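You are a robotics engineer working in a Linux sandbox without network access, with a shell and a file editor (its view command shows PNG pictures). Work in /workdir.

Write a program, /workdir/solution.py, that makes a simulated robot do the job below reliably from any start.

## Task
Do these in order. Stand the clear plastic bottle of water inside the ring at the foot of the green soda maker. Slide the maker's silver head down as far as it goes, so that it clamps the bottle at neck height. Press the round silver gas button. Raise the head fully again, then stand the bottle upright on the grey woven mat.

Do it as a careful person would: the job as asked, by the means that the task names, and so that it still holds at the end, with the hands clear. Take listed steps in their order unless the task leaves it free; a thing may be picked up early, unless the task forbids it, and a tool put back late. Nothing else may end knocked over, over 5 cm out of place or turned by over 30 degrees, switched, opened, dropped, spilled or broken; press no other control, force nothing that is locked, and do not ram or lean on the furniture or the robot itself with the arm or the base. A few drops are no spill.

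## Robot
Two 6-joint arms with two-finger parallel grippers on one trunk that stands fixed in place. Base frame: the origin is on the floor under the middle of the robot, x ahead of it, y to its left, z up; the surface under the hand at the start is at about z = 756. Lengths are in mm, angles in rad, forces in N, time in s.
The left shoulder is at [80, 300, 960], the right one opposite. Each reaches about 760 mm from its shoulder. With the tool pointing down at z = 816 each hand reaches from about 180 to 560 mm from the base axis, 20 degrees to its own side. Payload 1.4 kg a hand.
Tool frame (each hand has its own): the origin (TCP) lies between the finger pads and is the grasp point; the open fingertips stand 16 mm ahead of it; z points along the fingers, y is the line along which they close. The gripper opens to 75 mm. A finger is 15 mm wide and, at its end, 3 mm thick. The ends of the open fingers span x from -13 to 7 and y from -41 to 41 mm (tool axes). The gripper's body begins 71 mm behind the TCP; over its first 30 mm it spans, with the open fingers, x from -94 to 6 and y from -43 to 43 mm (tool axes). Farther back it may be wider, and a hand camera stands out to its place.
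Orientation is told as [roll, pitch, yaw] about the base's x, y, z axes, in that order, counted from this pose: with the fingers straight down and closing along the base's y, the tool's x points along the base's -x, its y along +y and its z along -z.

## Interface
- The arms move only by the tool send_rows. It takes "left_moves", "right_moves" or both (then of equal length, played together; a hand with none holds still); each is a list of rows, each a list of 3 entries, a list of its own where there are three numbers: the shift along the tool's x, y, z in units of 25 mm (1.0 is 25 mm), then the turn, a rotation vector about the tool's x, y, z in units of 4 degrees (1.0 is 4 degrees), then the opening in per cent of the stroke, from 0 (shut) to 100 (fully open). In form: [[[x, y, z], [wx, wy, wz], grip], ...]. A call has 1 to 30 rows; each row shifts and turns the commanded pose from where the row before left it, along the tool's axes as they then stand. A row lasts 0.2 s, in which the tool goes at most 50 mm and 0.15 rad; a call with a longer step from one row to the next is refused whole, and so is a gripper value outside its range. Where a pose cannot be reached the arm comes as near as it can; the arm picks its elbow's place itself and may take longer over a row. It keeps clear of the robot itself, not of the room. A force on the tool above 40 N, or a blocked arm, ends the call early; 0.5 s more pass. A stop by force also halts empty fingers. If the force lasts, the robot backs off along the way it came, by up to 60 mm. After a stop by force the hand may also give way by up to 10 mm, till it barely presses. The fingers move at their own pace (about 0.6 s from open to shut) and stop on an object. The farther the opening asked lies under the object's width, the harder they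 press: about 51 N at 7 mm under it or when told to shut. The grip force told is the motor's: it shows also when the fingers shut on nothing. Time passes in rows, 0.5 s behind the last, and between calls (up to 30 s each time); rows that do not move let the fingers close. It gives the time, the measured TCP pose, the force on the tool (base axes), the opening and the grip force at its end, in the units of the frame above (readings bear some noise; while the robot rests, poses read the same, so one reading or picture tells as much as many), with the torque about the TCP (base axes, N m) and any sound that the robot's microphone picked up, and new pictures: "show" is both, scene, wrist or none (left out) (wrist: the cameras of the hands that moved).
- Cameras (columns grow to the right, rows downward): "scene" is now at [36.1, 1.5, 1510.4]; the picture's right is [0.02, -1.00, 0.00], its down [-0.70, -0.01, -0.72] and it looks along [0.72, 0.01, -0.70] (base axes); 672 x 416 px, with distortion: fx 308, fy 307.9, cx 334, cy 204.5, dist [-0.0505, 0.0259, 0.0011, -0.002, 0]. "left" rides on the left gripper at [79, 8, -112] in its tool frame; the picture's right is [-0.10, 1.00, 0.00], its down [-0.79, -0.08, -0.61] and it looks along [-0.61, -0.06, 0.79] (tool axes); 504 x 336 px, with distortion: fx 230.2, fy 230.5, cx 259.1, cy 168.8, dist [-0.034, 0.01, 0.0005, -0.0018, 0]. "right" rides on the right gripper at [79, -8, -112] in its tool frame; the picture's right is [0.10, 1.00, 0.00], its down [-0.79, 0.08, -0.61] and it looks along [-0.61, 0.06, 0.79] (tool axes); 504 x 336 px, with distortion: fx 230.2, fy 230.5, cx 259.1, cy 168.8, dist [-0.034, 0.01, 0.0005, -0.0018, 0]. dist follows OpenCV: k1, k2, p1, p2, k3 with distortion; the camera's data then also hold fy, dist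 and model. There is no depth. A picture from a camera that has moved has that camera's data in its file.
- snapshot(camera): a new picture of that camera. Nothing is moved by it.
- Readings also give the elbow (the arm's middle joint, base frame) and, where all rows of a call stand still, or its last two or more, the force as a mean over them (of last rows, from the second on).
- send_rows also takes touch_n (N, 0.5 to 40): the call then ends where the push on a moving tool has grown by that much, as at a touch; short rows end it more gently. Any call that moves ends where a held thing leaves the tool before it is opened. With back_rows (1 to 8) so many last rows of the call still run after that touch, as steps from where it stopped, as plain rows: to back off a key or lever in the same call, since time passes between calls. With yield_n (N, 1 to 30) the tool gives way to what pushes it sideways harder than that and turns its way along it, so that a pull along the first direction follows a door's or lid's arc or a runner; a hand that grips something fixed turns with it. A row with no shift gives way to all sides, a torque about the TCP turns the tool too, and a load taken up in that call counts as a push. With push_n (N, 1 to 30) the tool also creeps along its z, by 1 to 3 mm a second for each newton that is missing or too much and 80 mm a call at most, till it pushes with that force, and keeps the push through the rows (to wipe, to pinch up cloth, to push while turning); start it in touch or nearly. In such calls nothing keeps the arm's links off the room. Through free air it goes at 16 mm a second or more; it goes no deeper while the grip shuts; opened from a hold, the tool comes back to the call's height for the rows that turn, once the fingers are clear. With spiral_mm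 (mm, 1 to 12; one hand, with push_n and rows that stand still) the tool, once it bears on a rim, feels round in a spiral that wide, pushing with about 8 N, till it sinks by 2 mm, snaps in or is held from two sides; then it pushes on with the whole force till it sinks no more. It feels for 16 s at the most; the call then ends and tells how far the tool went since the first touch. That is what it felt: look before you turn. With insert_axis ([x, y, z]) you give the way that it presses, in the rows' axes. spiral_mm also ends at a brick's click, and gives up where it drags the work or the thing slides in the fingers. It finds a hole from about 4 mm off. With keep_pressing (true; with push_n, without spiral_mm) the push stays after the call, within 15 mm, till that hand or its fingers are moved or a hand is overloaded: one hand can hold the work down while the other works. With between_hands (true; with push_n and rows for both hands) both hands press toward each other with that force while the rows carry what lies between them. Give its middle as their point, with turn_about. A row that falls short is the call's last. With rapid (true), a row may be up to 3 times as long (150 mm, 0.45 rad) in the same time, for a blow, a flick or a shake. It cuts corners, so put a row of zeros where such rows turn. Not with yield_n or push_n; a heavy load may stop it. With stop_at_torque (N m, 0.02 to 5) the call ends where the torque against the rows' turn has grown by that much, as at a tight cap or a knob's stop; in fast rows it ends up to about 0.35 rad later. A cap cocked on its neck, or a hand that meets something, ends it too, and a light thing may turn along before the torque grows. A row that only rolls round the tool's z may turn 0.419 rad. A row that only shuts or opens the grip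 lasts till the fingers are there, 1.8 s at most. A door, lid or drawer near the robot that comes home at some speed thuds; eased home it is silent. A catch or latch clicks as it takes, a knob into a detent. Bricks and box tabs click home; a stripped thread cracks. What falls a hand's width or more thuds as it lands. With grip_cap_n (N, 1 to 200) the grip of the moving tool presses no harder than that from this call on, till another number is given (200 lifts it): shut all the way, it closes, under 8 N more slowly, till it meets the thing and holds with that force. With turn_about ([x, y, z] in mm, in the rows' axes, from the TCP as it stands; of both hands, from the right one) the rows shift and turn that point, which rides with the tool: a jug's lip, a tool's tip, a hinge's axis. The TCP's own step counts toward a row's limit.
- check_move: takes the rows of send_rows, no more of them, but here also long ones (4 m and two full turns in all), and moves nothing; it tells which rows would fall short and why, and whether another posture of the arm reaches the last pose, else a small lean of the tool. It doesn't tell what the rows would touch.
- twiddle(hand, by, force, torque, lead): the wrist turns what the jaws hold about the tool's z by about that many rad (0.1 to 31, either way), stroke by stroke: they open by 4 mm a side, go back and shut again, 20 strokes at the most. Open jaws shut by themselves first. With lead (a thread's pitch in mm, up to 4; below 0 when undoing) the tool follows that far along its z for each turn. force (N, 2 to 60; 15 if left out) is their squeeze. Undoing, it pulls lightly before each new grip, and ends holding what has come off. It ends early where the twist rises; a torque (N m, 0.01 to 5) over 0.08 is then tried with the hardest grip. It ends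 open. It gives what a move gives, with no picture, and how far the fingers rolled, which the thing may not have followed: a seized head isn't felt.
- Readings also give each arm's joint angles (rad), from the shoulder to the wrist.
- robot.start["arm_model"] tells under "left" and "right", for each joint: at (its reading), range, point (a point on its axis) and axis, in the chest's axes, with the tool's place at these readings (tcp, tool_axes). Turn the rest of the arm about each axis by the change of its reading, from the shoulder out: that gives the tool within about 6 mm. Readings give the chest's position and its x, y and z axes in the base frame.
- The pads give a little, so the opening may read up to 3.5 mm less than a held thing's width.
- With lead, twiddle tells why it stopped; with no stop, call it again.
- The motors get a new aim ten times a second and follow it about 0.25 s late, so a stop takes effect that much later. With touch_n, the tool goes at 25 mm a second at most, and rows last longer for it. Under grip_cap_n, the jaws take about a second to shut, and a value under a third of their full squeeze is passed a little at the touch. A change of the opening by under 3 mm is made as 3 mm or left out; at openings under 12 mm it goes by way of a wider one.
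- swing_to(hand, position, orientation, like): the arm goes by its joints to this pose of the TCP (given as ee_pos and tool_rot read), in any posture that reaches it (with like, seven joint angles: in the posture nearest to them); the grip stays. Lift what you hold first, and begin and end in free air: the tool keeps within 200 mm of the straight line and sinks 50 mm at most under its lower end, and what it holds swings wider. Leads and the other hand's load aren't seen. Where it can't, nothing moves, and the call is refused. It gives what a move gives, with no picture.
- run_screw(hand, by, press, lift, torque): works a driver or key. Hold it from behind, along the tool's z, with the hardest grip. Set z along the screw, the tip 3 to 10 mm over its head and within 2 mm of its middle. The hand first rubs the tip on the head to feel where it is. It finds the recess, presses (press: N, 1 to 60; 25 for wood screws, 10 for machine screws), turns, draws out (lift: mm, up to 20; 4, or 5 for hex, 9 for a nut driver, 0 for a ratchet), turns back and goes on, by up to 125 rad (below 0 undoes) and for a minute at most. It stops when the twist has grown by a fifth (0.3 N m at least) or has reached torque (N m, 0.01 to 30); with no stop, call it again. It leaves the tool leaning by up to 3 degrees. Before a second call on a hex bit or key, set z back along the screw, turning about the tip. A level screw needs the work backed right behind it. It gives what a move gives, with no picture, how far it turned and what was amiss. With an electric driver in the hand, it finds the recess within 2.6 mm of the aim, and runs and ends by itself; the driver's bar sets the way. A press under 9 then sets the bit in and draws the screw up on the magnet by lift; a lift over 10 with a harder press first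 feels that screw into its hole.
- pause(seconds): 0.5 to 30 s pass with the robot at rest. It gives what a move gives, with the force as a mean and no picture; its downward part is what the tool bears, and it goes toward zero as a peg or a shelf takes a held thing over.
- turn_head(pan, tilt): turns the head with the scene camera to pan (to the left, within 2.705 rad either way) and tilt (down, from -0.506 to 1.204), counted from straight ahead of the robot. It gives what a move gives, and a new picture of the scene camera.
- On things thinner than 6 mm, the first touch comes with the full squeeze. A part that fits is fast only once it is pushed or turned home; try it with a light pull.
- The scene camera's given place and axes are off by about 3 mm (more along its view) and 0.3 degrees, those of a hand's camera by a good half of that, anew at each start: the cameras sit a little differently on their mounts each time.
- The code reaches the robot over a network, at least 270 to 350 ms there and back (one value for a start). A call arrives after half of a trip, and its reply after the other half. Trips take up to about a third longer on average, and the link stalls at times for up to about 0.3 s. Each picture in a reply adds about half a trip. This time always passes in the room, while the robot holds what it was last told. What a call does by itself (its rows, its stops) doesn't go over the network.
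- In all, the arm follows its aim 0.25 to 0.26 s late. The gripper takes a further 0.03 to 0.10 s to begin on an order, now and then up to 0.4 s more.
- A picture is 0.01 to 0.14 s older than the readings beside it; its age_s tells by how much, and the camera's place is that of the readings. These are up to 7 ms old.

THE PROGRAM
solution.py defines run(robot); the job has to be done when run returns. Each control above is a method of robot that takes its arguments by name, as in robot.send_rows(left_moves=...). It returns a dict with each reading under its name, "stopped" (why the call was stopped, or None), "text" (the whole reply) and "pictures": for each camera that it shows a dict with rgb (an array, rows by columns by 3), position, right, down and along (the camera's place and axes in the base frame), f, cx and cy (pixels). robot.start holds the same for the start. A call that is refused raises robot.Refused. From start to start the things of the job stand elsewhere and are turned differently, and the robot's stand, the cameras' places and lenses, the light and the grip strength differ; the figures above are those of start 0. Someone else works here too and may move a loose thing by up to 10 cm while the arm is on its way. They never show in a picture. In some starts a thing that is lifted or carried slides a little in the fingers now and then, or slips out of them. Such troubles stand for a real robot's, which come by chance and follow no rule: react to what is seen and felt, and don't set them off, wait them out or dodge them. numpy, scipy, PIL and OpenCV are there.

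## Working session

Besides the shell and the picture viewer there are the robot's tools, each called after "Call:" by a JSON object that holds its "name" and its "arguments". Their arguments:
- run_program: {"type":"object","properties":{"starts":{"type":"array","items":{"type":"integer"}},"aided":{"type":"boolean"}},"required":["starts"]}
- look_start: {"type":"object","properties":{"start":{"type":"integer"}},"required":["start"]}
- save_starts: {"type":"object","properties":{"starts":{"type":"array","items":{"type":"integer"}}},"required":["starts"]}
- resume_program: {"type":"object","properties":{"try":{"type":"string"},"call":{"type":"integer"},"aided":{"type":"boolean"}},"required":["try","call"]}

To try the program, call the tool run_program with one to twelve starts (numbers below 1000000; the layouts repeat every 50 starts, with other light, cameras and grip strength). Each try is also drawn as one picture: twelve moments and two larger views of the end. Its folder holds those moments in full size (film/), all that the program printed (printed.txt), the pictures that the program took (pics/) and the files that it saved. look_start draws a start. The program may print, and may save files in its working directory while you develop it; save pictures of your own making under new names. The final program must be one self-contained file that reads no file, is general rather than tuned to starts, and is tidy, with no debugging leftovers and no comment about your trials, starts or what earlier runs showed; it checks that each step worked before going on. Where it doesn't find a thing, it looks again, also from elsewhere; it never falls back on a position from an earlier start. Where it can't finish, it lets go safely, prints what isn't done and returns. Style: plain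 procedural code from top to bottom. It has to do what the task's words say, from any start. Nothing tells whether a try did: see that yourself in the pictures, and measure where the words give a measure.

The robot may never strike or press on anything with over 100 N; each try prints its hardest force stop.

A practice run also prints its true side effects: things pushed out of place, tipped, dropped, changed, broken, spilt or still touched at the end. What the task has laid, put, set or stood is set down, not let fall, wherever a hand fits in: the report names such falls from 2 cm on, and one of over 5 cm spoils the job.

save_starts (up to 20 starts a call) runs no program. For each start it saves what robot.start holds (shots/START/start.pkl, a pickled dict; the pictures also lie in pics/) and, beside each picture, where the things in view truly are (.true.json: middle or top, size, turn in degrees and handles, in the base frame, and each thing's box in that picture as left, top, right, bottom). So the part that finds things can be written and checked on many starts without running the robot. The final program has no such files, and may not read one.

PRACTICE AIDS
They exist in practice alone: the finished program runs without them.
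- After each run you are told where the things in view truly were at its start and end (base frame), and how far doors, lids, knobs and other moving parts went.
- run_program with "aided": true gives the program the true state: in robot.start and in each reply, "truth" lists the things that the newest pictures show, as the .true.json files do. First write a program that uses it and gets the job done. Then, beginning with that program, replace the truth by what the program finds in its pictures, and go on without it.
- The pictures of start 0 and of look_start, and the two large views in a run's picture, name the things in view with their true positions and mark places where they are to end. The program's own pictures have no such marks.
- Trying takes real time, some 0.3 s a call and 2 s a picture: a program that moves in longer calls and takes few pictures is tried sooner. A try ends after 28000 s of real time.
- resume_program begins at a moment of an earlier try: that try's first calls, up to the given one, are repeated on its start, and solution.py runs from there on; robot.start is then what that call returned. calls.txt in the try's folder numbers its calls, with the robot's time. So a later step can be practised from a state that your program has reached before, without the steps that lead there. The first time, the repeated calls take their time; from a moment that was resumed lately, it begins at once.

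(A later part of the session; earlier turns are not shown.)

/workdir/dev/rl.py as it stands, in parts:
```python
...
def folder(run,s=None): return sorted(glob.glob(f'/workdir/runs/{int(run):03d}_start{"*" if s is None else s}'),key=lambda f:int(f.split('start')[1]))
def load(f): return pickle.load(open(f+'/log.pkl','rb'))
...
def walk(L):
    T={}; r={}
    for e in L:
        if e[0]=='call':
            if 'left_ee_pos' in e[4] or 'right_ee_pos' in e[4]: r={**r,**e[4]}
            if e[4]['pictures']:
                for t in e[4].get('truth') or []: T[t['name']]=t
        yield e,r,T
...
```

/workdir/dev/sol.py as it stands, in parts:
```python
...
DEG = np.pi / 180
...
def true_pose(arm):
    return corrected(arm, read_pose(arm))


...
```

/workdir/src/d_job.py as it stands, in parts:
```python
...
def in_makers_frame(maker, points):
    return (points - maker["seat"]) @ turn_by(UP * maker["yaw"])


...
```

View /workdir/runs/031_start79/film.png

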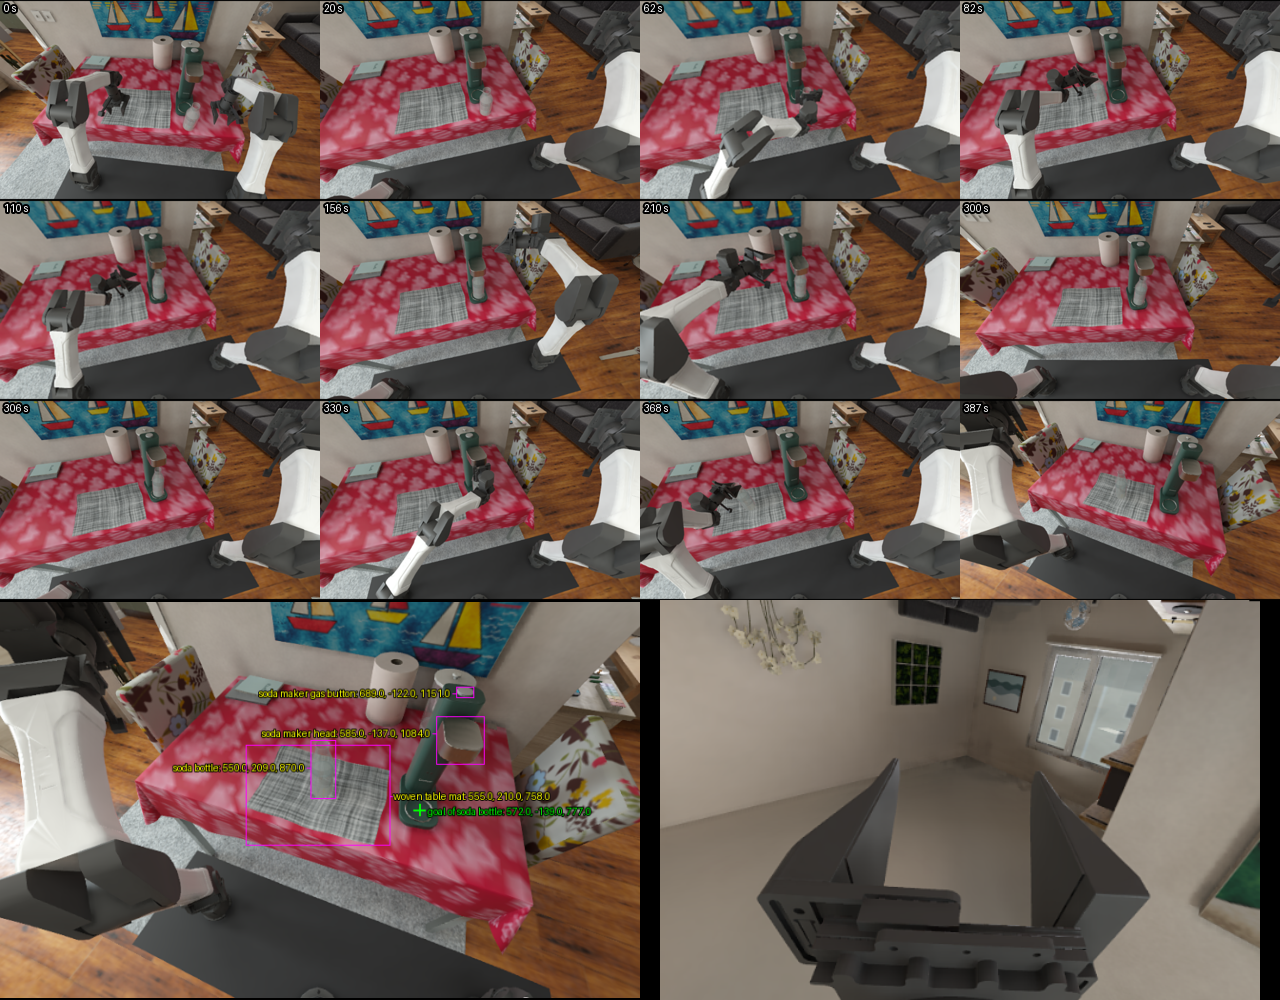

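```bash
cd /workdir; python dev/rl.py 031 79 - 75 92 | cut -c1-200;  python dev/rl.py 031 79 play 75 92 | cut -c1-200; python dev/rl.py 031 129 play,push,pressed,maker 116 135 | cut -c1-200; cat > dev/z41.py <<'E'
# presses: pushes needed, sideways slip of the hand, maker's change over each step
import sys; sys.path.insert(0,'/workdir/dev')
from rl import *
np.set_printoptions(precision=0,suppress=True,linewidth=220)
for run in sys.argv[1:]:
  for f in folder(run):
    try: L=load(f)
    except Exception: continue
    step=''; o=[]; m0=None
    for e,r,T in walk(L):
        if e[0]!='note': continue
        _,k,tag,a,more=e
        if tag=='step': step=more['name']
        if tag=='maker' and step.startswith('press'): m0=more['maker']
        if tag=='maker' and step.startswith('raise') and m0 is not None: o.append('moved %s %.1f'%((more['maker']['seat']-m0['seat'])[:2],(more['maker']['yaw']-m0['yaw'])/DEG)); m0=None
        if step.startswith('press') and tag in('pressed','push'):
            a=dict(a,reply=r); p,R=sol.true_pose(a); tip=sol.in_makers_frame(m0,p+16*R[:,2])-[118,0,377]
            o.append('%s%s%s%s'%(more.get('force',a['hand'][0]+str(a['shift'].round())),tip.round(),'C' if more['clicked'] else '','B' if more['stop'] else ''))
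    print(f[14:],*o)
E
python dev/z41.py 26 27 28 30 31
```

```text
75 159s maker maker=[ 570.1 -119.8]/0.5/58 score=0.52 drop=56.75
75 159s plan R [ 527. -215. 1145.] cost=0.00 rest=[np.float64(45.0), np.float64(12.0)]
84 176s pressed R [ 673. -119. 1162.] clicked=False stop=None
85 179s push R [ 671. -125. 1163.] force=15 gone=0.09 clicked=False stop=None hp=[]
86 182s push R [ 670. -125. 1163.] force=18 gone=0.09 clicked=False stop=None hp=[]
87 186s push R [ 670. -125. 1164.] force=21 gone=-0.11 clicked=False stop=None hp=[]
88 190s push R [ 670. -124. 1163.] force=24 gone=0.39 clicked=False stop=None hp=[]
89 192s push R [ 672. -119. 1167.] force=27 gone=-3.11 clicked=True stop=stopped in row 9 (right hand): the arm was blocked (hand on something outside); the comman hp=[]
91 198s step name=raise the head
92 200s maker maker=[ 579.2 -135.2]/7.4/58 score=0.44 drop=56.76
92 200s plan R [ 534. -272. 1178.] cost=3.50 rest=[np.float64(57.0), np.float64(-3.0), array([ 615., -157., 1026.])]
92 200s plan L [ 348.  582. 1294.] cost=0.00 rest=[np.float64(-47.60981771730931), 35.0]
76 162s play R [ 526. -216. 1184.] dp [ 0.9 -0.6  0. ] dR [0.2 0.2 0.2] ld0.0 F [-4.2, 1.6, -4.3] w 0.0 
77 163s play R [ 614. -195. 1184.] dp [ 0.1 -1.   0.9] dR [-0.2 -0.2 -0.6] ld0.0 F [-6.2, -0.2, -4.2] w 0.0 
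78 165s play R [ 614. -195. 1185.] dp [ 0.1 -0.9  1. ] dR [-0.2 -0.2 -0.6] ld0.0 F [-5.2, 0.0, -4.1] w 0.0 
79 167s play R [ 667. -142. 1211.] dp [-10.2 -11.4  27.8] dR [ 1.2 -2.  -1.5] ld0.0 F [-14.2, -5.5, -3.8] w 0.0 
80 169s play R [ 683. -141. 1173.] dp [  5.9 -10.5 -10.2] dR [1.4 1.3 1. ] ld0.0 F [-12.8, -7.0, -3.0] w 0.0 
81 170s play R [ 680. -132. 1179.] dp [ 3.3 -1.3 -4.9] dR [ 0.7  0.5 -0.2] ld0.0 F [-9.3, -2.4, -5.5] w 0.0 
82 171s play R [ 675. -114. 1186.] dp [-2.3 16.4  2.7] dR [-2.  -1.1 -0.6] ld0.0 F [4.0, 0.3, 4.5] w 0.0 
83 173s play R [ 675. -112. 1161.] dp [-1.4 18.3 -2.7] dR [-2.8 -0.7 -0.3] ld0.0 F [8.3, 1.7, 6.3] w 0.0 
84 176s play R [ 673. -119. 1162.] dp [-3.8 11.5  1.2] dR [-2.4 -1.  -0.1] ld-6.0 F [0.2, 0.7, 4.9] w 0.0 
85 179s play R [ 671. -125. 1163.] dp [-5.9  5.2 -0.1] dR [-2.2  0.1  0.6] ld0.0 F [6.7, 1.8, 8.1] w 0.0 
86 182s play R [ 670. -125. 1163.] dp [-7.1  5.1  0. ] dR [-2.   0.3  0.9] ld0.0 F [-8.7, -0.3, -1.4] w 0.0 
87 186s play R [ 670. -125. 1164.] dp [-7.   5.5  0.2] dR [-2.2  0.4  0.9] ld0.0 F [-9.7, 0.0, -4.5] w 0.0 
88 190s play R [ 670. -124. 1163.] dp [-7.   6.  -0.5] dR [-2.5  0.1  0.4] ld0.0 F [-11.8, -2.0, -3.8] w 0.0 
89 192s play R [ 672. -119. 1167.] dp [-5.  11.   3.5] dR [-3.7 -2.2 -0.6] ld0.0 F [-10.0, 0.1, -2.1] w 0.0 stopped in row 9 (right hand): the arm w
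90 194s play R [ 670. -132. 1212.] dp [-6.5 -1.6 23.4] dR [ 0.5 -2.3 -1.3] ld0.0 F [-6.4, 0.8, 0.1] w 0.0 
91 198s play R [ 535. -272. 1177.] dp [ -1.6   1.1 -11.9] dR [-0.   5.7  4.2] ld0.0 F [-1.9, 1.4, 0.2] w 0.0 
116 218s maker maker=[ 568.6 -122.3]/0.8/58 score=0.52 drop=56.65
117 221s play R [ 525. -217. 1182.] dp [ 0.6  0.9 -1.2] dR [-0.   0.3  0.1] ld0.0 F [-6.2, 1.6, -5.6] w 0.0 
118 223s play R [ 612. -195. 1184.] dp [-1.   1.4  0.3] dR [-0.1 -0.3 -0.5] ld0.0 F [-9.1, 0.2, -6.6] w 0.0 
119 224s play R [ 612. -195. 1184.] dp [-0.9  2.   0.8] dR [-0.2 -0.4 -0.5] ld0.0 F [-5.0, -1.3, -3.7] w 0.0 
120 226s play R [ 670. -133. 1211.] dp [-5.3 -0.5 27.3] dR [ 0.4 -3.8 -2.6] ld0.0 F [-11.3, -2.9, -7.3] w 0.0 
121 228s play R [ 677. -130. 1176.] dp [ 1.4  2.  -7.1] dR [-0.2  0.7  0.4] ld0.0 F [-7.5, -2.1, -4.3] w 0.0 
122 229s play R [ 679. -132. 1174.] dp [ 3.6  0.1 -9.3] dR [-0.2  1.2  1. ] ld0.0 F [10.2, 1.4, 7.2] w 0.0 
123 230s play R [ 676. -132. 1177.] dp [ 0.9  0.4 -6.7] dR [-0.   0.9  0.7] ld0.0 F [11.0, 1.5, 7.3] w 0.0 
124 232s play R [ 674. -134. 1170.] dp [-1.4 -1.5  6.8] dR [ 0.5 -1.1 -0.6] ld0.0 F [10.0, 1.2, 6.1] w 0.0 
125 234s play R [ 674. -130. 1166.] dp [-1.5  2.2  4.5] dR [-0.1 -0.8 -0.4] ld-6.0 F [7.7, 0.3, 9.6] w 0.0 
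125 234s pressed R [ 674. -130. 1166.] clicked=True stop=None
126 237s play R [ 675. -131. 1167.] dp [0.  1.3 3.4] dR [-0.9 -1.5 -0.8] ld0.0 F [-0.8, -0.2, 2.1] w 0.0 
126 237s push R [ 675. -131. 1167.] force=15 gone=-3.39 clicked=True stop=None hp=[]
127 239s play R [ 669. -132. 1213.] dp [-6.4 -0.1 25. ] dR [ 0.1 -3.4 -2.3] ld0.0 F [-9.2, -1.4, -4.9] w 0.0 
128 243s play R [ 534. -274. 1185.] dp [-1.8  1.3 -3.7] dR [0.1 0.5 0.6] ld0.0 F [4.8, -0.1, 4.7] w 0.0 
129 244s maker maker=[ 568.8 -122.5]/0.8/58 score=0.52 drop=57.39
130 248s play R [ 465. -393. 1260.] dp [ -71.3 -117.6   72. ] dR [54.9 -3.2  7.3] ld0.0 F [2.2, 0.4, 3.6] w 0.0 
132 254s play L [ 535.   32. 1120.] dp [-1.1  0.8  5.4] dR [ 0.2 -0.3  0.5] ld0.0 F [-6.1, 0.9, -0.8] w 74.9 
133 256s play L [ 536.   31. 1122.] dp [-0.8  0.   6.7] dR [ 0.6 -0.4  0.6] ld0.0 F [-1.5, 0.7, 1.5] w 0.0 
134 259s play L [536.  31. 988.] dp [-0.5  0.   0.2] dR [ 0.1  0.1 -0.1] ld0.0 F [-0.4, 0.5, 2.5] w 0.0 
026_start104 r[-9. -9. 15.][ 4.  1. 11.]CB moved [0. 0.] -0.0
026_start105 r[-6. -4. 17.][ 6. -0. 11.]CB moved [0. 0.] -0.1
026_start106 r[-6. -9.  7.][ 2. -1.  3.]C moved [ 0. -0.] -0.0
026_start107 r[ 5. -4. -8.][1. 0. 7.]C moved [-1.  0.] -0.1
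026_start108 r[-7.  0.  5.][5. 2. 9.]CB moved [-0. -0.] 0.0
026_start109 r[ 0.  2. -1.][ 3.  1. 17.]CB moved [-0. -0.] 0.0
026_start110 r[-17.  -4.  13.][ 4.  1. 13.]CB moved [0. 0.] -0.1
026_start111 r[ 14.  -2. -15.][-1. -0.  6.]C moved [0. 0.] -0.1
026_start112 r[-0.  1. -6.][1. 2. 5.]C moved [0. 0.] -0.0
026_start113 r[-1. -5.  0.][ 5.  2. 14.]CB moved [-0. -0.] 0.0
026_start114 r[10.  2. -7.][ 3.  2. 15.]CB moved [0. 0.] -0.1
026_start115
027_start116 r[-3.  1. -4.][ 2.  1. -2.]C 15[ 1.  1. -3.]C moved [-0.  0.] -0.0
027_start117 l[ 1. -1. -8.][0. 1. 7.]C 15[2. 0. 6.]C moved [-0.  0.] -0.1
027_start118 r[ 0. -0.  5.][0. 0. 3.]C 15[2. 1. 5.]C moved [-0.  0.] -0.2
027_start119 r[-10.   5.  -6.][ 2. -0.  4.]C 15[1. 0. 4.]C moved [-5.  1.] -0.0
027_start120 r[-1. -2. -8.][-0.  0.  3.]C 15[1. 1. 3.]C moved [0. 0.] -0.0
027_start121 r[-0. -2. -9.][ 1. -0.  4.]C 15[1. 0. 5.]C moved [-0. -0.] 0.0
027_start122 r[ 5.  6. -7.][-0. -0.  1.]C 15[-2. -2.  1.]C moved [-0. -0.] 0.0
027_start123 r[ 4. -2. -7.][-2.  1.  6.]C 15[-0. -1.  7.]C moved [ 0. -0.] -0.0
027_start165 r[-14.   1.   1.][-1.  1. -2.]C 15[-0.  2. -0.]C moved [-0.  0.] 0.0
027_start167
027_start217
027_start267
028_start124 r[ -6. -10.  -2.][ 0. -0. -2.]C 15[ 1. -1. -2.]C moved [-0. -0.] 0.0
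028_start125 r[-3. -3. -9.][-2. -1.  2.]C 15[1. 0. 2.]C moved [0. 0.] -0.1
028_start126 r[-12.   6.   4.][2. 1. 3.]C 15[ 0. -0.  4.]C moved [-0.  0.] -0.1
028_start127 r[ 6. -3. -4.][-1. -0.  0.]C 15[2. 1. 1.]C moved [0. 0.] 0.0
028_start142 r[ 2.  2. -3.][1. 0. 7.]C 15[1. 1. 7.]C moved [-0.  0.] -0.1
028_start145 r[ 11.  -1. -14.][-0.  0.  6.]C 15[-2. -0.  6.]C moved [0. 0.] -0.1
028_start152 r[-8. -3.  8.][-3.  0.  1.]C 15[-1.  0.  2.]C moved [0. 0.] 0.1
028_start164 r[  5.   2. -14.][0. 1. 1.]C 15[3. 2. 2.]C moved [ 0. -0.] 0.1
028_start317 l[-2.  1. -6.][0. 1. 8.]C 15[-0. -1.  8.]C moved [-0.  0.] -0.0
028_start367 l[ 7. -0. -7.][-2. -0.  8.]C 15[-0. -1.  8.]C moved [ 0. -0.] -0.0
028_start417 l[ 1. -4. -8.][-1. -1.  6.]C 15[ 0. -2.  6.]C moved [-0. -0.] -0.1
028_start467 l[ 9.  4. -4.][ 0.  0. 10.]C 15[ 2. -0. 10.]C moved [0. 0.] -0.1
030_start29
030_start109 r[ 1. -0. -6.][1. 1. 3.]C 15[ 2. -1.  4.]C moved [0. 0.] -0.0
030_start115 r[-19.  -3.   7.][1. 0. 3.]C 15[3. 0. 4.]C moved [ 0. -0.] 0.1
030_start128 r[ 4. -2. -7.][0. 0. 7.]C 15[0. 1. 7.]C moved [ 0. -0.] 0.0
030_start129
030_start130 r[-8.  0. -7.][2. 0. 1.]C 15[-0.  0.  3.]C moved [-0.  0.] 0.0
030_start131 r[ 3. -8. -4.][ 0. -0.  4.]C 15[2. 0. 4.]C moved [0. 0.] -0.1
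030_start132 r[-13.  -6.   1.][-0. -0. -1.]C 15[ 0. -1. -1.]C moved [ 0. -0.] 0.1
030_start133 r[-12.  -3.  -0.][ 0.  2. -0.]C 15[ 2.  3. -0.]C moved [-0. -0.] 0.0
030_start134 r[-9.  2.  4.][-0.  1.  4.]C 15[1. 0. 3.]C moved [0. 0.] -0.0
030_start135 r[6. 1. 2.][1. 1. 2.]C 15[2. 1. 2.]C moved [0. 0.] -0.0
030_start517 l[ 2.  0. -6.][-1. -1.  9.]C 15[1. 1. 9.]C moved [ 0. -0.] 0.1
031_start37 r[-15.  -8.  10.][ 0. -1. -4.]C 15[ 3. -1. -3.]C moved [0. 0.] -0.0
031_start38 r[12. -2. -7.][0. 1. 7.]C 15[ 1. -0.  6.]C moved [ 0. -0.] 0.0
031_start39 r[-17.  -7.  -3.][0. 1. 0.]C 15[2. 0. 2.]C moved [ 0. -0.] 0.1
031_start41 r[-2. -8. -8.][ 1. -0. -1.]C 15[-2.  1. -0.]C moved [0. 0.] 0.0
031_start44 r[-4.  1.  0.][2. 0. 3.]C 15[0. 0. 2.]C moved [ 0. -0.] 0.0
031_start46 r[-8. -1.  1.][-1. -0.  2.]C 15[ 0. -1.  3.]C moved [0. 0.] -0.0
031_start47 r[-5. -8. -3.][1. 1. 1.]C 15[2. 0. 3.]C moved [-0. -0.] -0.0
031_start49 r[ 21.  -2. -14.][-0. -1.  2.]C 15[1. 1. 3.]C moved [-0. -0.] -0.0
031_start79 r[ 27.  -3. -42.][-4. 12.  8.] 15[-7.  5.  7.] 18[-8.  5.  7.] 21[-8.  6.  7.] 24[-8.  6.  6.] 27[-6. 12. 10.]CB moved [  9. -15.] 6.9
031_start123 r[ 9. -5. -8.][-0.  1.  5.]C 15[-0.  0.  5.]C moved [0. 0.] -0.0
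031_start129 r[ 30.  -8. -44.][-2.  2. 11.]C 15[-0.  1. 10.]C moved [ 0. -0.] 0.0
031_start130 r[10. -2. -7.][ 0. -1.  1.]C 15[ 2. -1.  3.]C moved [-0. -0.] 0.0
```

```bash
cd /workdir && ls && wc -l src/*.py && cat src/a_head.py && cat src/c_arm.py
```

```text
build.py
dev
pics
runs
shots
solution.py
src
src_v1
src_v2
src_v3
src_v4
src_v5
src_v6
src_v7
start0
v
   61 src/a_head.py
  274 src/b_see.py
  275 src/c_arm.py
  648 src/d_job.py
   43 src/z_dbg.py
 1301 total
"""Fizz a bottle of water in the soda maker, then stand it on the mat.

The head camera finds the maker, the bottle and the mat by fitting outlines to picture edges.
The same fit in a hand's camera tells where that hand truly is, as its readings are off.
Lengths are in mm, angles in rad, forces in N.
"""
import contextlib
import functools
import itertools
import warnings

import cv2
import numpy as np
from scipy.ndimage import gaussian_filter
from scipy.spatial.transform import Rotation

UP = np.array([0.0, 0.0, 1.0])
DEG = np.pi / 180
RNG = np.random.default_rng(0)
TABLE = 756.5

# The maker in its own frame: origin in the middle of the ring, x toward the column.
# Each part is a rounded block: middle x, half length, half width, corner radius, bottom, top.
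FOOT = (53, 115, 65, 42, -20, 0)
COLUMN = (118, 44.5, 50, 28.5, 0, 370)
HEAD = (12.5, 60, 44.5, 30, 286, 329.5)
BUTTON = (118, 19.5, 19.5, 19.4, 370, 377)
HEAD_TRAVEL = 58
SEAT = TABLE - FOOT[4]

# The bottle's wall from the bottom up: height, radius.
BOTTLE = ((5, 39), (150, 39.5), (199, 22), (225, 21.7))
NECK = 211
BOTTLE_WEIGHT = 6.2

# Handling it: the neck sits near the fingertips and leans back, so that the hand passes under the head.
GRIP_AHEAD = 3
LEAN = 4.5 * DEG
HOVER = 14
FOOT_BERTH = 104
TIP_BELOW_TCP = 10

# The arm's six driven joints: their range, kept short of singular poses, their stiffness in N mm per rad,
# and how far friction leaves them behind. Under a load the hand sags by FLEX mm per N more than the motors read.
# No push is harder than HARDEST. The robot takes a hand for blocked that ends a call well over TETHER from its command.
LOWEST = np.array([-2.58, -1.53, 0.45, -1.53, -1.4, -2.06])
HIGHEST = np.array([2.58, 2.05, 3.05, 1.53, 1.4, 2.06])
STIFFNESS = np.array([80e3, 80e3, 80e3, 11e3, 11e3, 11e3])
FRICTION = np.array([3, 9, 9, 6, 4, 2]) / 1000
FLEX = 0.4
HARDEST = 36
TETHER = 80

# The arm's links, its parking posture, and the room that the hand keeps from the trunk and above the maker's head.
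SHOULDER_OUT, UPPER_ARM, FOREARM, ELBOW_BEND, WRIST = 20, 264, 252.3, 0.24, 73.9
WRIST_TO_TCP = np.array([43.6, 0, 166.6])
FINGERS_DOWN = np.diag([-1.0, 1.0, -1.0])
FOLDED = [-0.35, 1.6, 0.3, 0, 0]
HAND_CAMERA = np.array([79, 0, -125])
TRUNK_CORNER = np.array([200, 460, 935])
SAFE_HEIGHT = 1115


# ---------------------------------------------------------------- the arm's geometry

def aim(azimuth, dip=0.0, roll=0.0):
    """The tool's axes with the fingers along an azimuth, dipped below the level and rolled."""
    return turn_by(UP * azimuth) @ turn_by([0, dip - np.pi / 2, 0]) @ FINGERS_DOWN @ turn_by(UP * roll)


def azimuth_of(rotation):
    return np.arctan2(rotation[1, 2], rotation[0, 2])


def turn_between(first, second):
    return Rotation.from_matrix(first.T @ second).as_rotvec()


def pose_at(arm, joints):
    """The tool's position and axes, as the motors read them, at these joint angles."""
    out = heading(joints[0])
    side = np.cross(UP, out)
    upper, fore, link = (out * np.sin(a) + UP * np.cos(a) for a in np.cumsum(joints[1:4]) - [0, ELBOW_BEND, 0])
    z = link * np.cos(joints[4]) + side * np.sin(joints[4])
    x = turn_by(z * joints[5]) @ np.cross(side, link)
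    rotation = np.c_[x, np.cross(z, x), z]
    wrist = arm["shoulder"] + SHOULDER_OUT * out + UPPER_ARM * upper + FOREARM * fore + WRIST * link
    return wrist + rotation @ WRIST_TO_TCP, rotation


def joints_for(arm, position, rotation):
    """The joint angles at which the motors read this pose, or come nearest to it, with the elbow up."""
    x, _, z = rotation.T
    wrist = position - rotation @ WRIST_TO_TCP - arm["shoulder"]
    bearing = np.arctan2(wrist[1], wrist[0])
    out = heading(bearing)
    side = np.cross(UP, out)
    link = z - side * (z @ side)
    link /= np.linalg.norm(link)
    ahead, above = (wrist - WRIST * link) @ out - SHOULDER_OUT, (wrist - WRIST * link)[2]
    cosine = (ahead ** 2 + above ** 2 - UPPER_ARM ** 2 - FOREARM ** 2) / (2 * UPPER_ARM * FOREARM)
    bend = np.clip(np.arccos(np.clip(cosine, -1, 1)), LOWEST[2] - ELBOW_BEND, HIGHEST[2] - ELBOW_BEND)
    lean = np.arctan2(ahead, above) - np.arctan2(FOREARM * np.sin(bend), UPPER_ARM + FOREARM * np.cos(bend))
    pitch = (np.arctan2(link @ out, link[2]) - lean - bend - ELBOW_BEND + np.pi) % (2 * np.pi) - np.pi
    unrolled = np.cross(side, link)
    roll = np.arctan2(np.cross(unrolled, x) @ z, unrolled @ x)
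    return np.array([bearing, lean, bend + ELBOW_BEND, pitch, np.arcsin(np.clip(z @ side, -1, 1)), roll])


def per_newton(arm, joints):
    """What the soft joints must be told on top, for the tool to push upward with one newton."""
    heights = np.array([pose_at(arm, joints + step)[0][2] for step in 1e-4 * np.eye(6)])
    return (heights - pose_at(arm, joints)[0][2]) / 1e-4 / STIFFNESS


def read_pose(arm):
    position, angles = (arm["reply"][arm["hand"] + name] for name in ("_ee_pos", "_tool_rot"))
    return np.array(position), Rotation.from_euler("xyz", angles).as_matrix() @ FINGERS_DOWN


def corrected(arm, pose):
    """Where the tool truly is when the motors read this pose."""
    return pose[0] + arm["shift"] - UP * FLEX * arm["load"], arm["turn"] @ pose[1]


def true_pose(arm):
    return corrected(arm, read_pose(arm))


def wanted_pose(arm):
    return corrected(arm, pose_at(arm, arm["want"]))


def joints_to_reach(arm, position, rotation, load=0.0):
    return joints_for(arm, position - arm["shift"] + UP * FLEX * load, arm["turn"].T @ rotation)


def cramping(position, rotation):
    """How far the hand's camera comes into the room that the robot keeps free round its trunk."""
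    return (TRUNK_CORNER - abs(position + rotation @ HAND_CAMERA)).min()


def strain(arm, position, rotation, load=0.0, shove=0.0):
    """Zero for an easy pose. It grows toward the ends of the joints' range, near the trunk, and where a lasting load
    or a brief shove makes the arm trail its command so far that the robot would take it for blocked."""
    joints = joints_to_reach(arm, position, rotation)
    told = joints + (load + shove) * per_newton(arm, joints) if load or shove else joints
    reached = pose_at(arm, joints)[0]
    room = np.minimum([joints, told] - LOWEST, HIGHEST - [joints, told]).min()
    missed = np.linalg.norm(reached + arm["shift"] - position)
    trail, true_trail = np.linalg.norm(pose_at(arm, told)[0] - [reached, position], axis=1) if load else (0, 0)
    outstretched = np.linalg.norm((position - arm["shoulder"])[:2]) - 660 if load else 0
    blocked = max(0, trail - 52) / 5 + max(0, trail - 64) + max(0, true_trail - arm["tether"]) / 2
    blocked += 100 * max(0, abs(told - joints)[1] - 0.16)
    stiff = 30 * max(0, 0.15 - room) + 200 * max(0, 0.03 - room)
    return stiff + blocked + (missed + max(0, cramping(position, rotation), outstretched)) / 3


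# ---------------------------------------------------------------- moving

def new_arm(robot, hand, side):
    """An arm's state. shift and turn correct its readings, and hold tells how the bottle sits in its fingers."""
    arm = dict(robot=robot, hand=hand, side=side, reply=robot.start, grip=100, tether=TETHER,
               shoulder=np.array(robot.start["chest position"]) + [60, -300 * side, 0],
               shift=np.zeros(3), turn=np.eye(3), sighted=False, parked=False, clicked=False, hold=None)
    start_from(arm, joints_for(arm, *read_pose(arm)))
    return arm


def start_from(arm, joints):
    """want is where the joints are to be, and sent is what they were told: that, plus load, trim and drag."""
    arm.update(want=joints, sent=joints, load=0.0, trim=np.zeros(6), drag=np.zeros(6))


def swing(arm, joints):
    """Go to these joint angles outright, so that the robot's command and the one kept here agree."""
    position, rotation = pose_at(arm, joints)
    with warnings.catch_warnings():
        warnings.simplefilter("ignore")
        angles = Rotation.from_matrix(rotation @ FINGERS_DOWN).as_euler("xyz")
    arm["reply"] = arm["robot"].swing_to(hand=arm["hand"], position=position.tolist(), orientation=angles.tolist())
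    start_from(arm, joints)


def rows_between(arm, first, last):
    for count in range(1, 200):
        poses = [pose_at(arm, joints) for joints in np.linspace(first, last, count + 1)]
        steps = [((b[0] - a[0]) @ a[1], turn_between(a[1], b[1])) for a, b in zip(poses, poses[1:])]
        if all(np.linalg.norm(shift) < 48 and np.linalg.norm(turn) < 0.145 for shift, turn in steps):
            break
    return [[(shift / 25).tolist(), (turn / (4 * DEG)).tolist(), arm["grip"]] for shift, turn in steps]


def play(*parts):
    """Command one arm or both, each given with a list of joint angles, a row each.
    Raises RuntimeError if the robot stops."""
    rows = {}
    for arm, path in parts:
        path = np.clip([arm["sent"], *path], LOWEST, HIGHEST)
        rows[arm["hand"]] = [row for first, last in zip(path, path[1:]) for row in rows_between(arm, first, last)]
        arm.update(sent=path[-1], parked=False)
    count = max(map(len, rows.values()))
    for arm, _ in parts:
        rows[arm["hand"]] += [[[0, 0, 0], [0, 0, 0], arm["grip"]]] * (count - len(rows[arm["hand"]]))
    for k in range(0, count, 30):
        reply = parts[0][0]["robot"].send_rows(**{hand + "_moves": rows[hand][k:k + 30] for hand in rows}, show="none")
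        for arm, _ in parts:
            arm.update(reply=reply, clicked=arm["clicked"] or "heard: click" in reply["text"])
            note("play", arm)  #DBG
            if reply["stopped"]:
                start_from(arm, joints_for(arm, *read_pose(arm)))
        if reply["stopped"]:
            raise RuntimeError(reply["stopped"])


def follow(arm, poses, load=None, trim=None):
    """Lead the tool through true poses while the load it is to bear and the joints' trim change evenly.
    Each joint is led by its friction, and eased at the end, where friction helps to bear the load.
    Where the arm can't fold far enough or nears the trunk, the fingers dip."""
    loads = np.linspace(arm["load"], arm["load"] if load is None else load, len(poses) + 1)[1:]
    trims = np.linspace(arm["trim"], arm["trim"] if trim is None else trim, len(poses) + 1)[1:]
    want, drag, path = arm["want"], arm["drag"], []
    for (position, rotation), load, trim in zip(poses, loads, trims):
        across, last, last_drag = np.cross(UP, rotation[:, 2]), want, drag
        for dip in np.arange(0, 30) * DEG:
            dipped = turn_by(across * dip) @ rotation
            want = joints_to_reach(arm, position, dipped, load)
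            drag = np.clip(last_drag + 3 * (want - last), -FRICTION, FRICTION)
            told = want + load * per_newton(arm, want) + trim + drag
            if (np.abs([want, told]) < HIGHEST - 0.01)[:, 2:].all() and cramping(position, dipped) < 0:
                break
        else:
            raise RuntimeError("the arm can't fold that far")
        path.append(told)
    if load > 0:
        path += [told, told, told - drag * (drag * per_newton(arm, want) > 0)]
    arm.update(want=want, load=load, trim=trim, drag=drag)
    play((arm, path))


def move(arm, position, rotation=None, load=None, step=30):
    """Go straight to a true pose. The trim fits one place only, so it fades on a long way."""
    start, start_rotation = wanted_pose(arm)
    turn = np.zeros(3) if rotation is None else turn_between(start_rotation, rotation)
    way = np.linalg.norm(position - start)
    change = 0 if load is None else abs(load - arm["load"])
    count = int(max(way / step, np.linalg.norm(turn) / 0.12, change / 1.2)) + 2
    shares = np.linspace(0, 1, count + 1)[1:]
    poses = [(start + (position - start) * share, start_rotation @ turn_by(turn * share)) for share in shares]
    follow(arm, poses, load, arm["trim"] * (way < 45 and change == 0))


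def settle(arm, within=1.5):
    """Trim out what friction and load keep the joints short of their aim."""
    for _ in range(3):
        (position, rotation), (goal, goal_rotation) = read_pose(arm), pose_at(arm, arm["want"])
        askew = np.linalg.norm(turn_between(rotation, goal_rotation))
        if np.linalg.norm(position - goal) < within and askew < within * 0.7 * DEG:
            return
        short = arm["want"] - joints_for(arm, position, rotation)
        arm["drag"] = np.clip(arm["drag"] + 1.5 * short, -FRICTION, FRICTION)
        follow(arm, [wanted_pose(arm)] * 2, trim=np.clip(arm["trim"] + 0.7 * short, -0.04, 0.04))


def set_grip(arm, grip):
    if grip != arm["grip"]:
        arm["grip"] = grip
        play((arm, [arm["sent"]] * 3))


def push(arm, direction, stroke, force, helpers=()):
    """Push straight up (1) or down (-1) from about touching, a little harder each time, while a helper bears down.
    Tells whether it came to an end within the stroke: a click, or a stop that the hardest push doesn't move.
    The robot cuts a hard push short, so a stroke may take several."""
    position, rotation = wanted_pose(arm)
    start, height, arm["load"] = position[2], position[2], 0.0
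    rests = [(helper, helper["want"] + helper["trim"], per_newton(helper, helper["want"])) for helper in helpers]
    for _ in range(16):
        arm["want"] = joints_to_reach(arm, np.r_[position[:2], height], rotation)
        ramp = np.linspace(2.5, force, int(force / 5) + 2)
        loads = np.r_[ramp[1:], [force] * 4, ramp[-2::-1]]
        with contextlib.suppress(RuntimeError):
            play((arm, arm["want"] + arm["trim"] + np.outer(direction * loads, per_newton(arm, arm["want"]))),
                 *[(helper, rest - np.outer(1 + 0.55 * loads, upward)) for helper, rest, upward in rests])
        height, before = true_pose(arm)[0][2], height
        gone, gained = direction * (height - start), direction * (height - before)
        note("push", arm, force=force, gone=gone, clicked=arm["clicked"], stop=arm["reply"]["stopped"], hp=[true_pose(h)[0] for h in helpers])  #DBG
        if arm["clicked"] or (force == HARDEST and gained < 1):
            return True
        if gone > stroke + 15:
            break
        force = min(force + 3 * (gained < 15), HARDEST)
    return False


def park(arm):
    """Fold the arm high up and turn it to its own side, out of the picture."""
    if arm["parked"]:
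        return
    if read_pose(arm)[0][2] < 1050:
        play((arm, [arm["sent"] - [0, 0.7, 0, 0, 0, 0]]))
    play((arm, [np.r_[arm["sent"][0], FOLDED]]))
    swing(arm, np.r_[-0.8 * arm["side"], FOLDED])
    arm["parked"] = True


def overhead(position, rotation):
    """The pose at the safe height over a pose. The fingers dip little there, or it would be out of reach."""
    excess = max(0, -np.arcsin(rotation[2, 2]) - 12 * DEG)
    raised = turn_by(excess * heading(azimuth_of(rotation) - np.pi / 2)) @ rotation
    return np.r_[position[:2], max(position[2], SAFE_HEIGHT)], raised


def travel(arms, arm, position, rotation):
    """Bring a hand over a pose at the safe height, with the other of these arms parked."""
    for other in arms:
        if other is not arm:
            park(other)
    above, rotation = overhead(position, rotation)
    if arm["parked"]:
        arm["want"] = joints_to_reach(arm, above, rotation)
        play((arm, [np.r_[arm["want"][0], FOLDED], arm["want"]]))
    else:
        here, here_rotation = wanted_pose(arm)
        move(arm, *overhead(np.r_[here[:2], max(here[2], above[2])], here_rotation))
        move(arm, above, rotation)


def back_off(arm, distance):
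    position, rotation = wanted_pose(arm)
    move(arm, position - distance * heading(azimuth_of(rotation)), load=0.0, step=15)


def withdraw(arm):
    move(arm, *overhead(*wanted_pose(arm)))
    park(arm)
```

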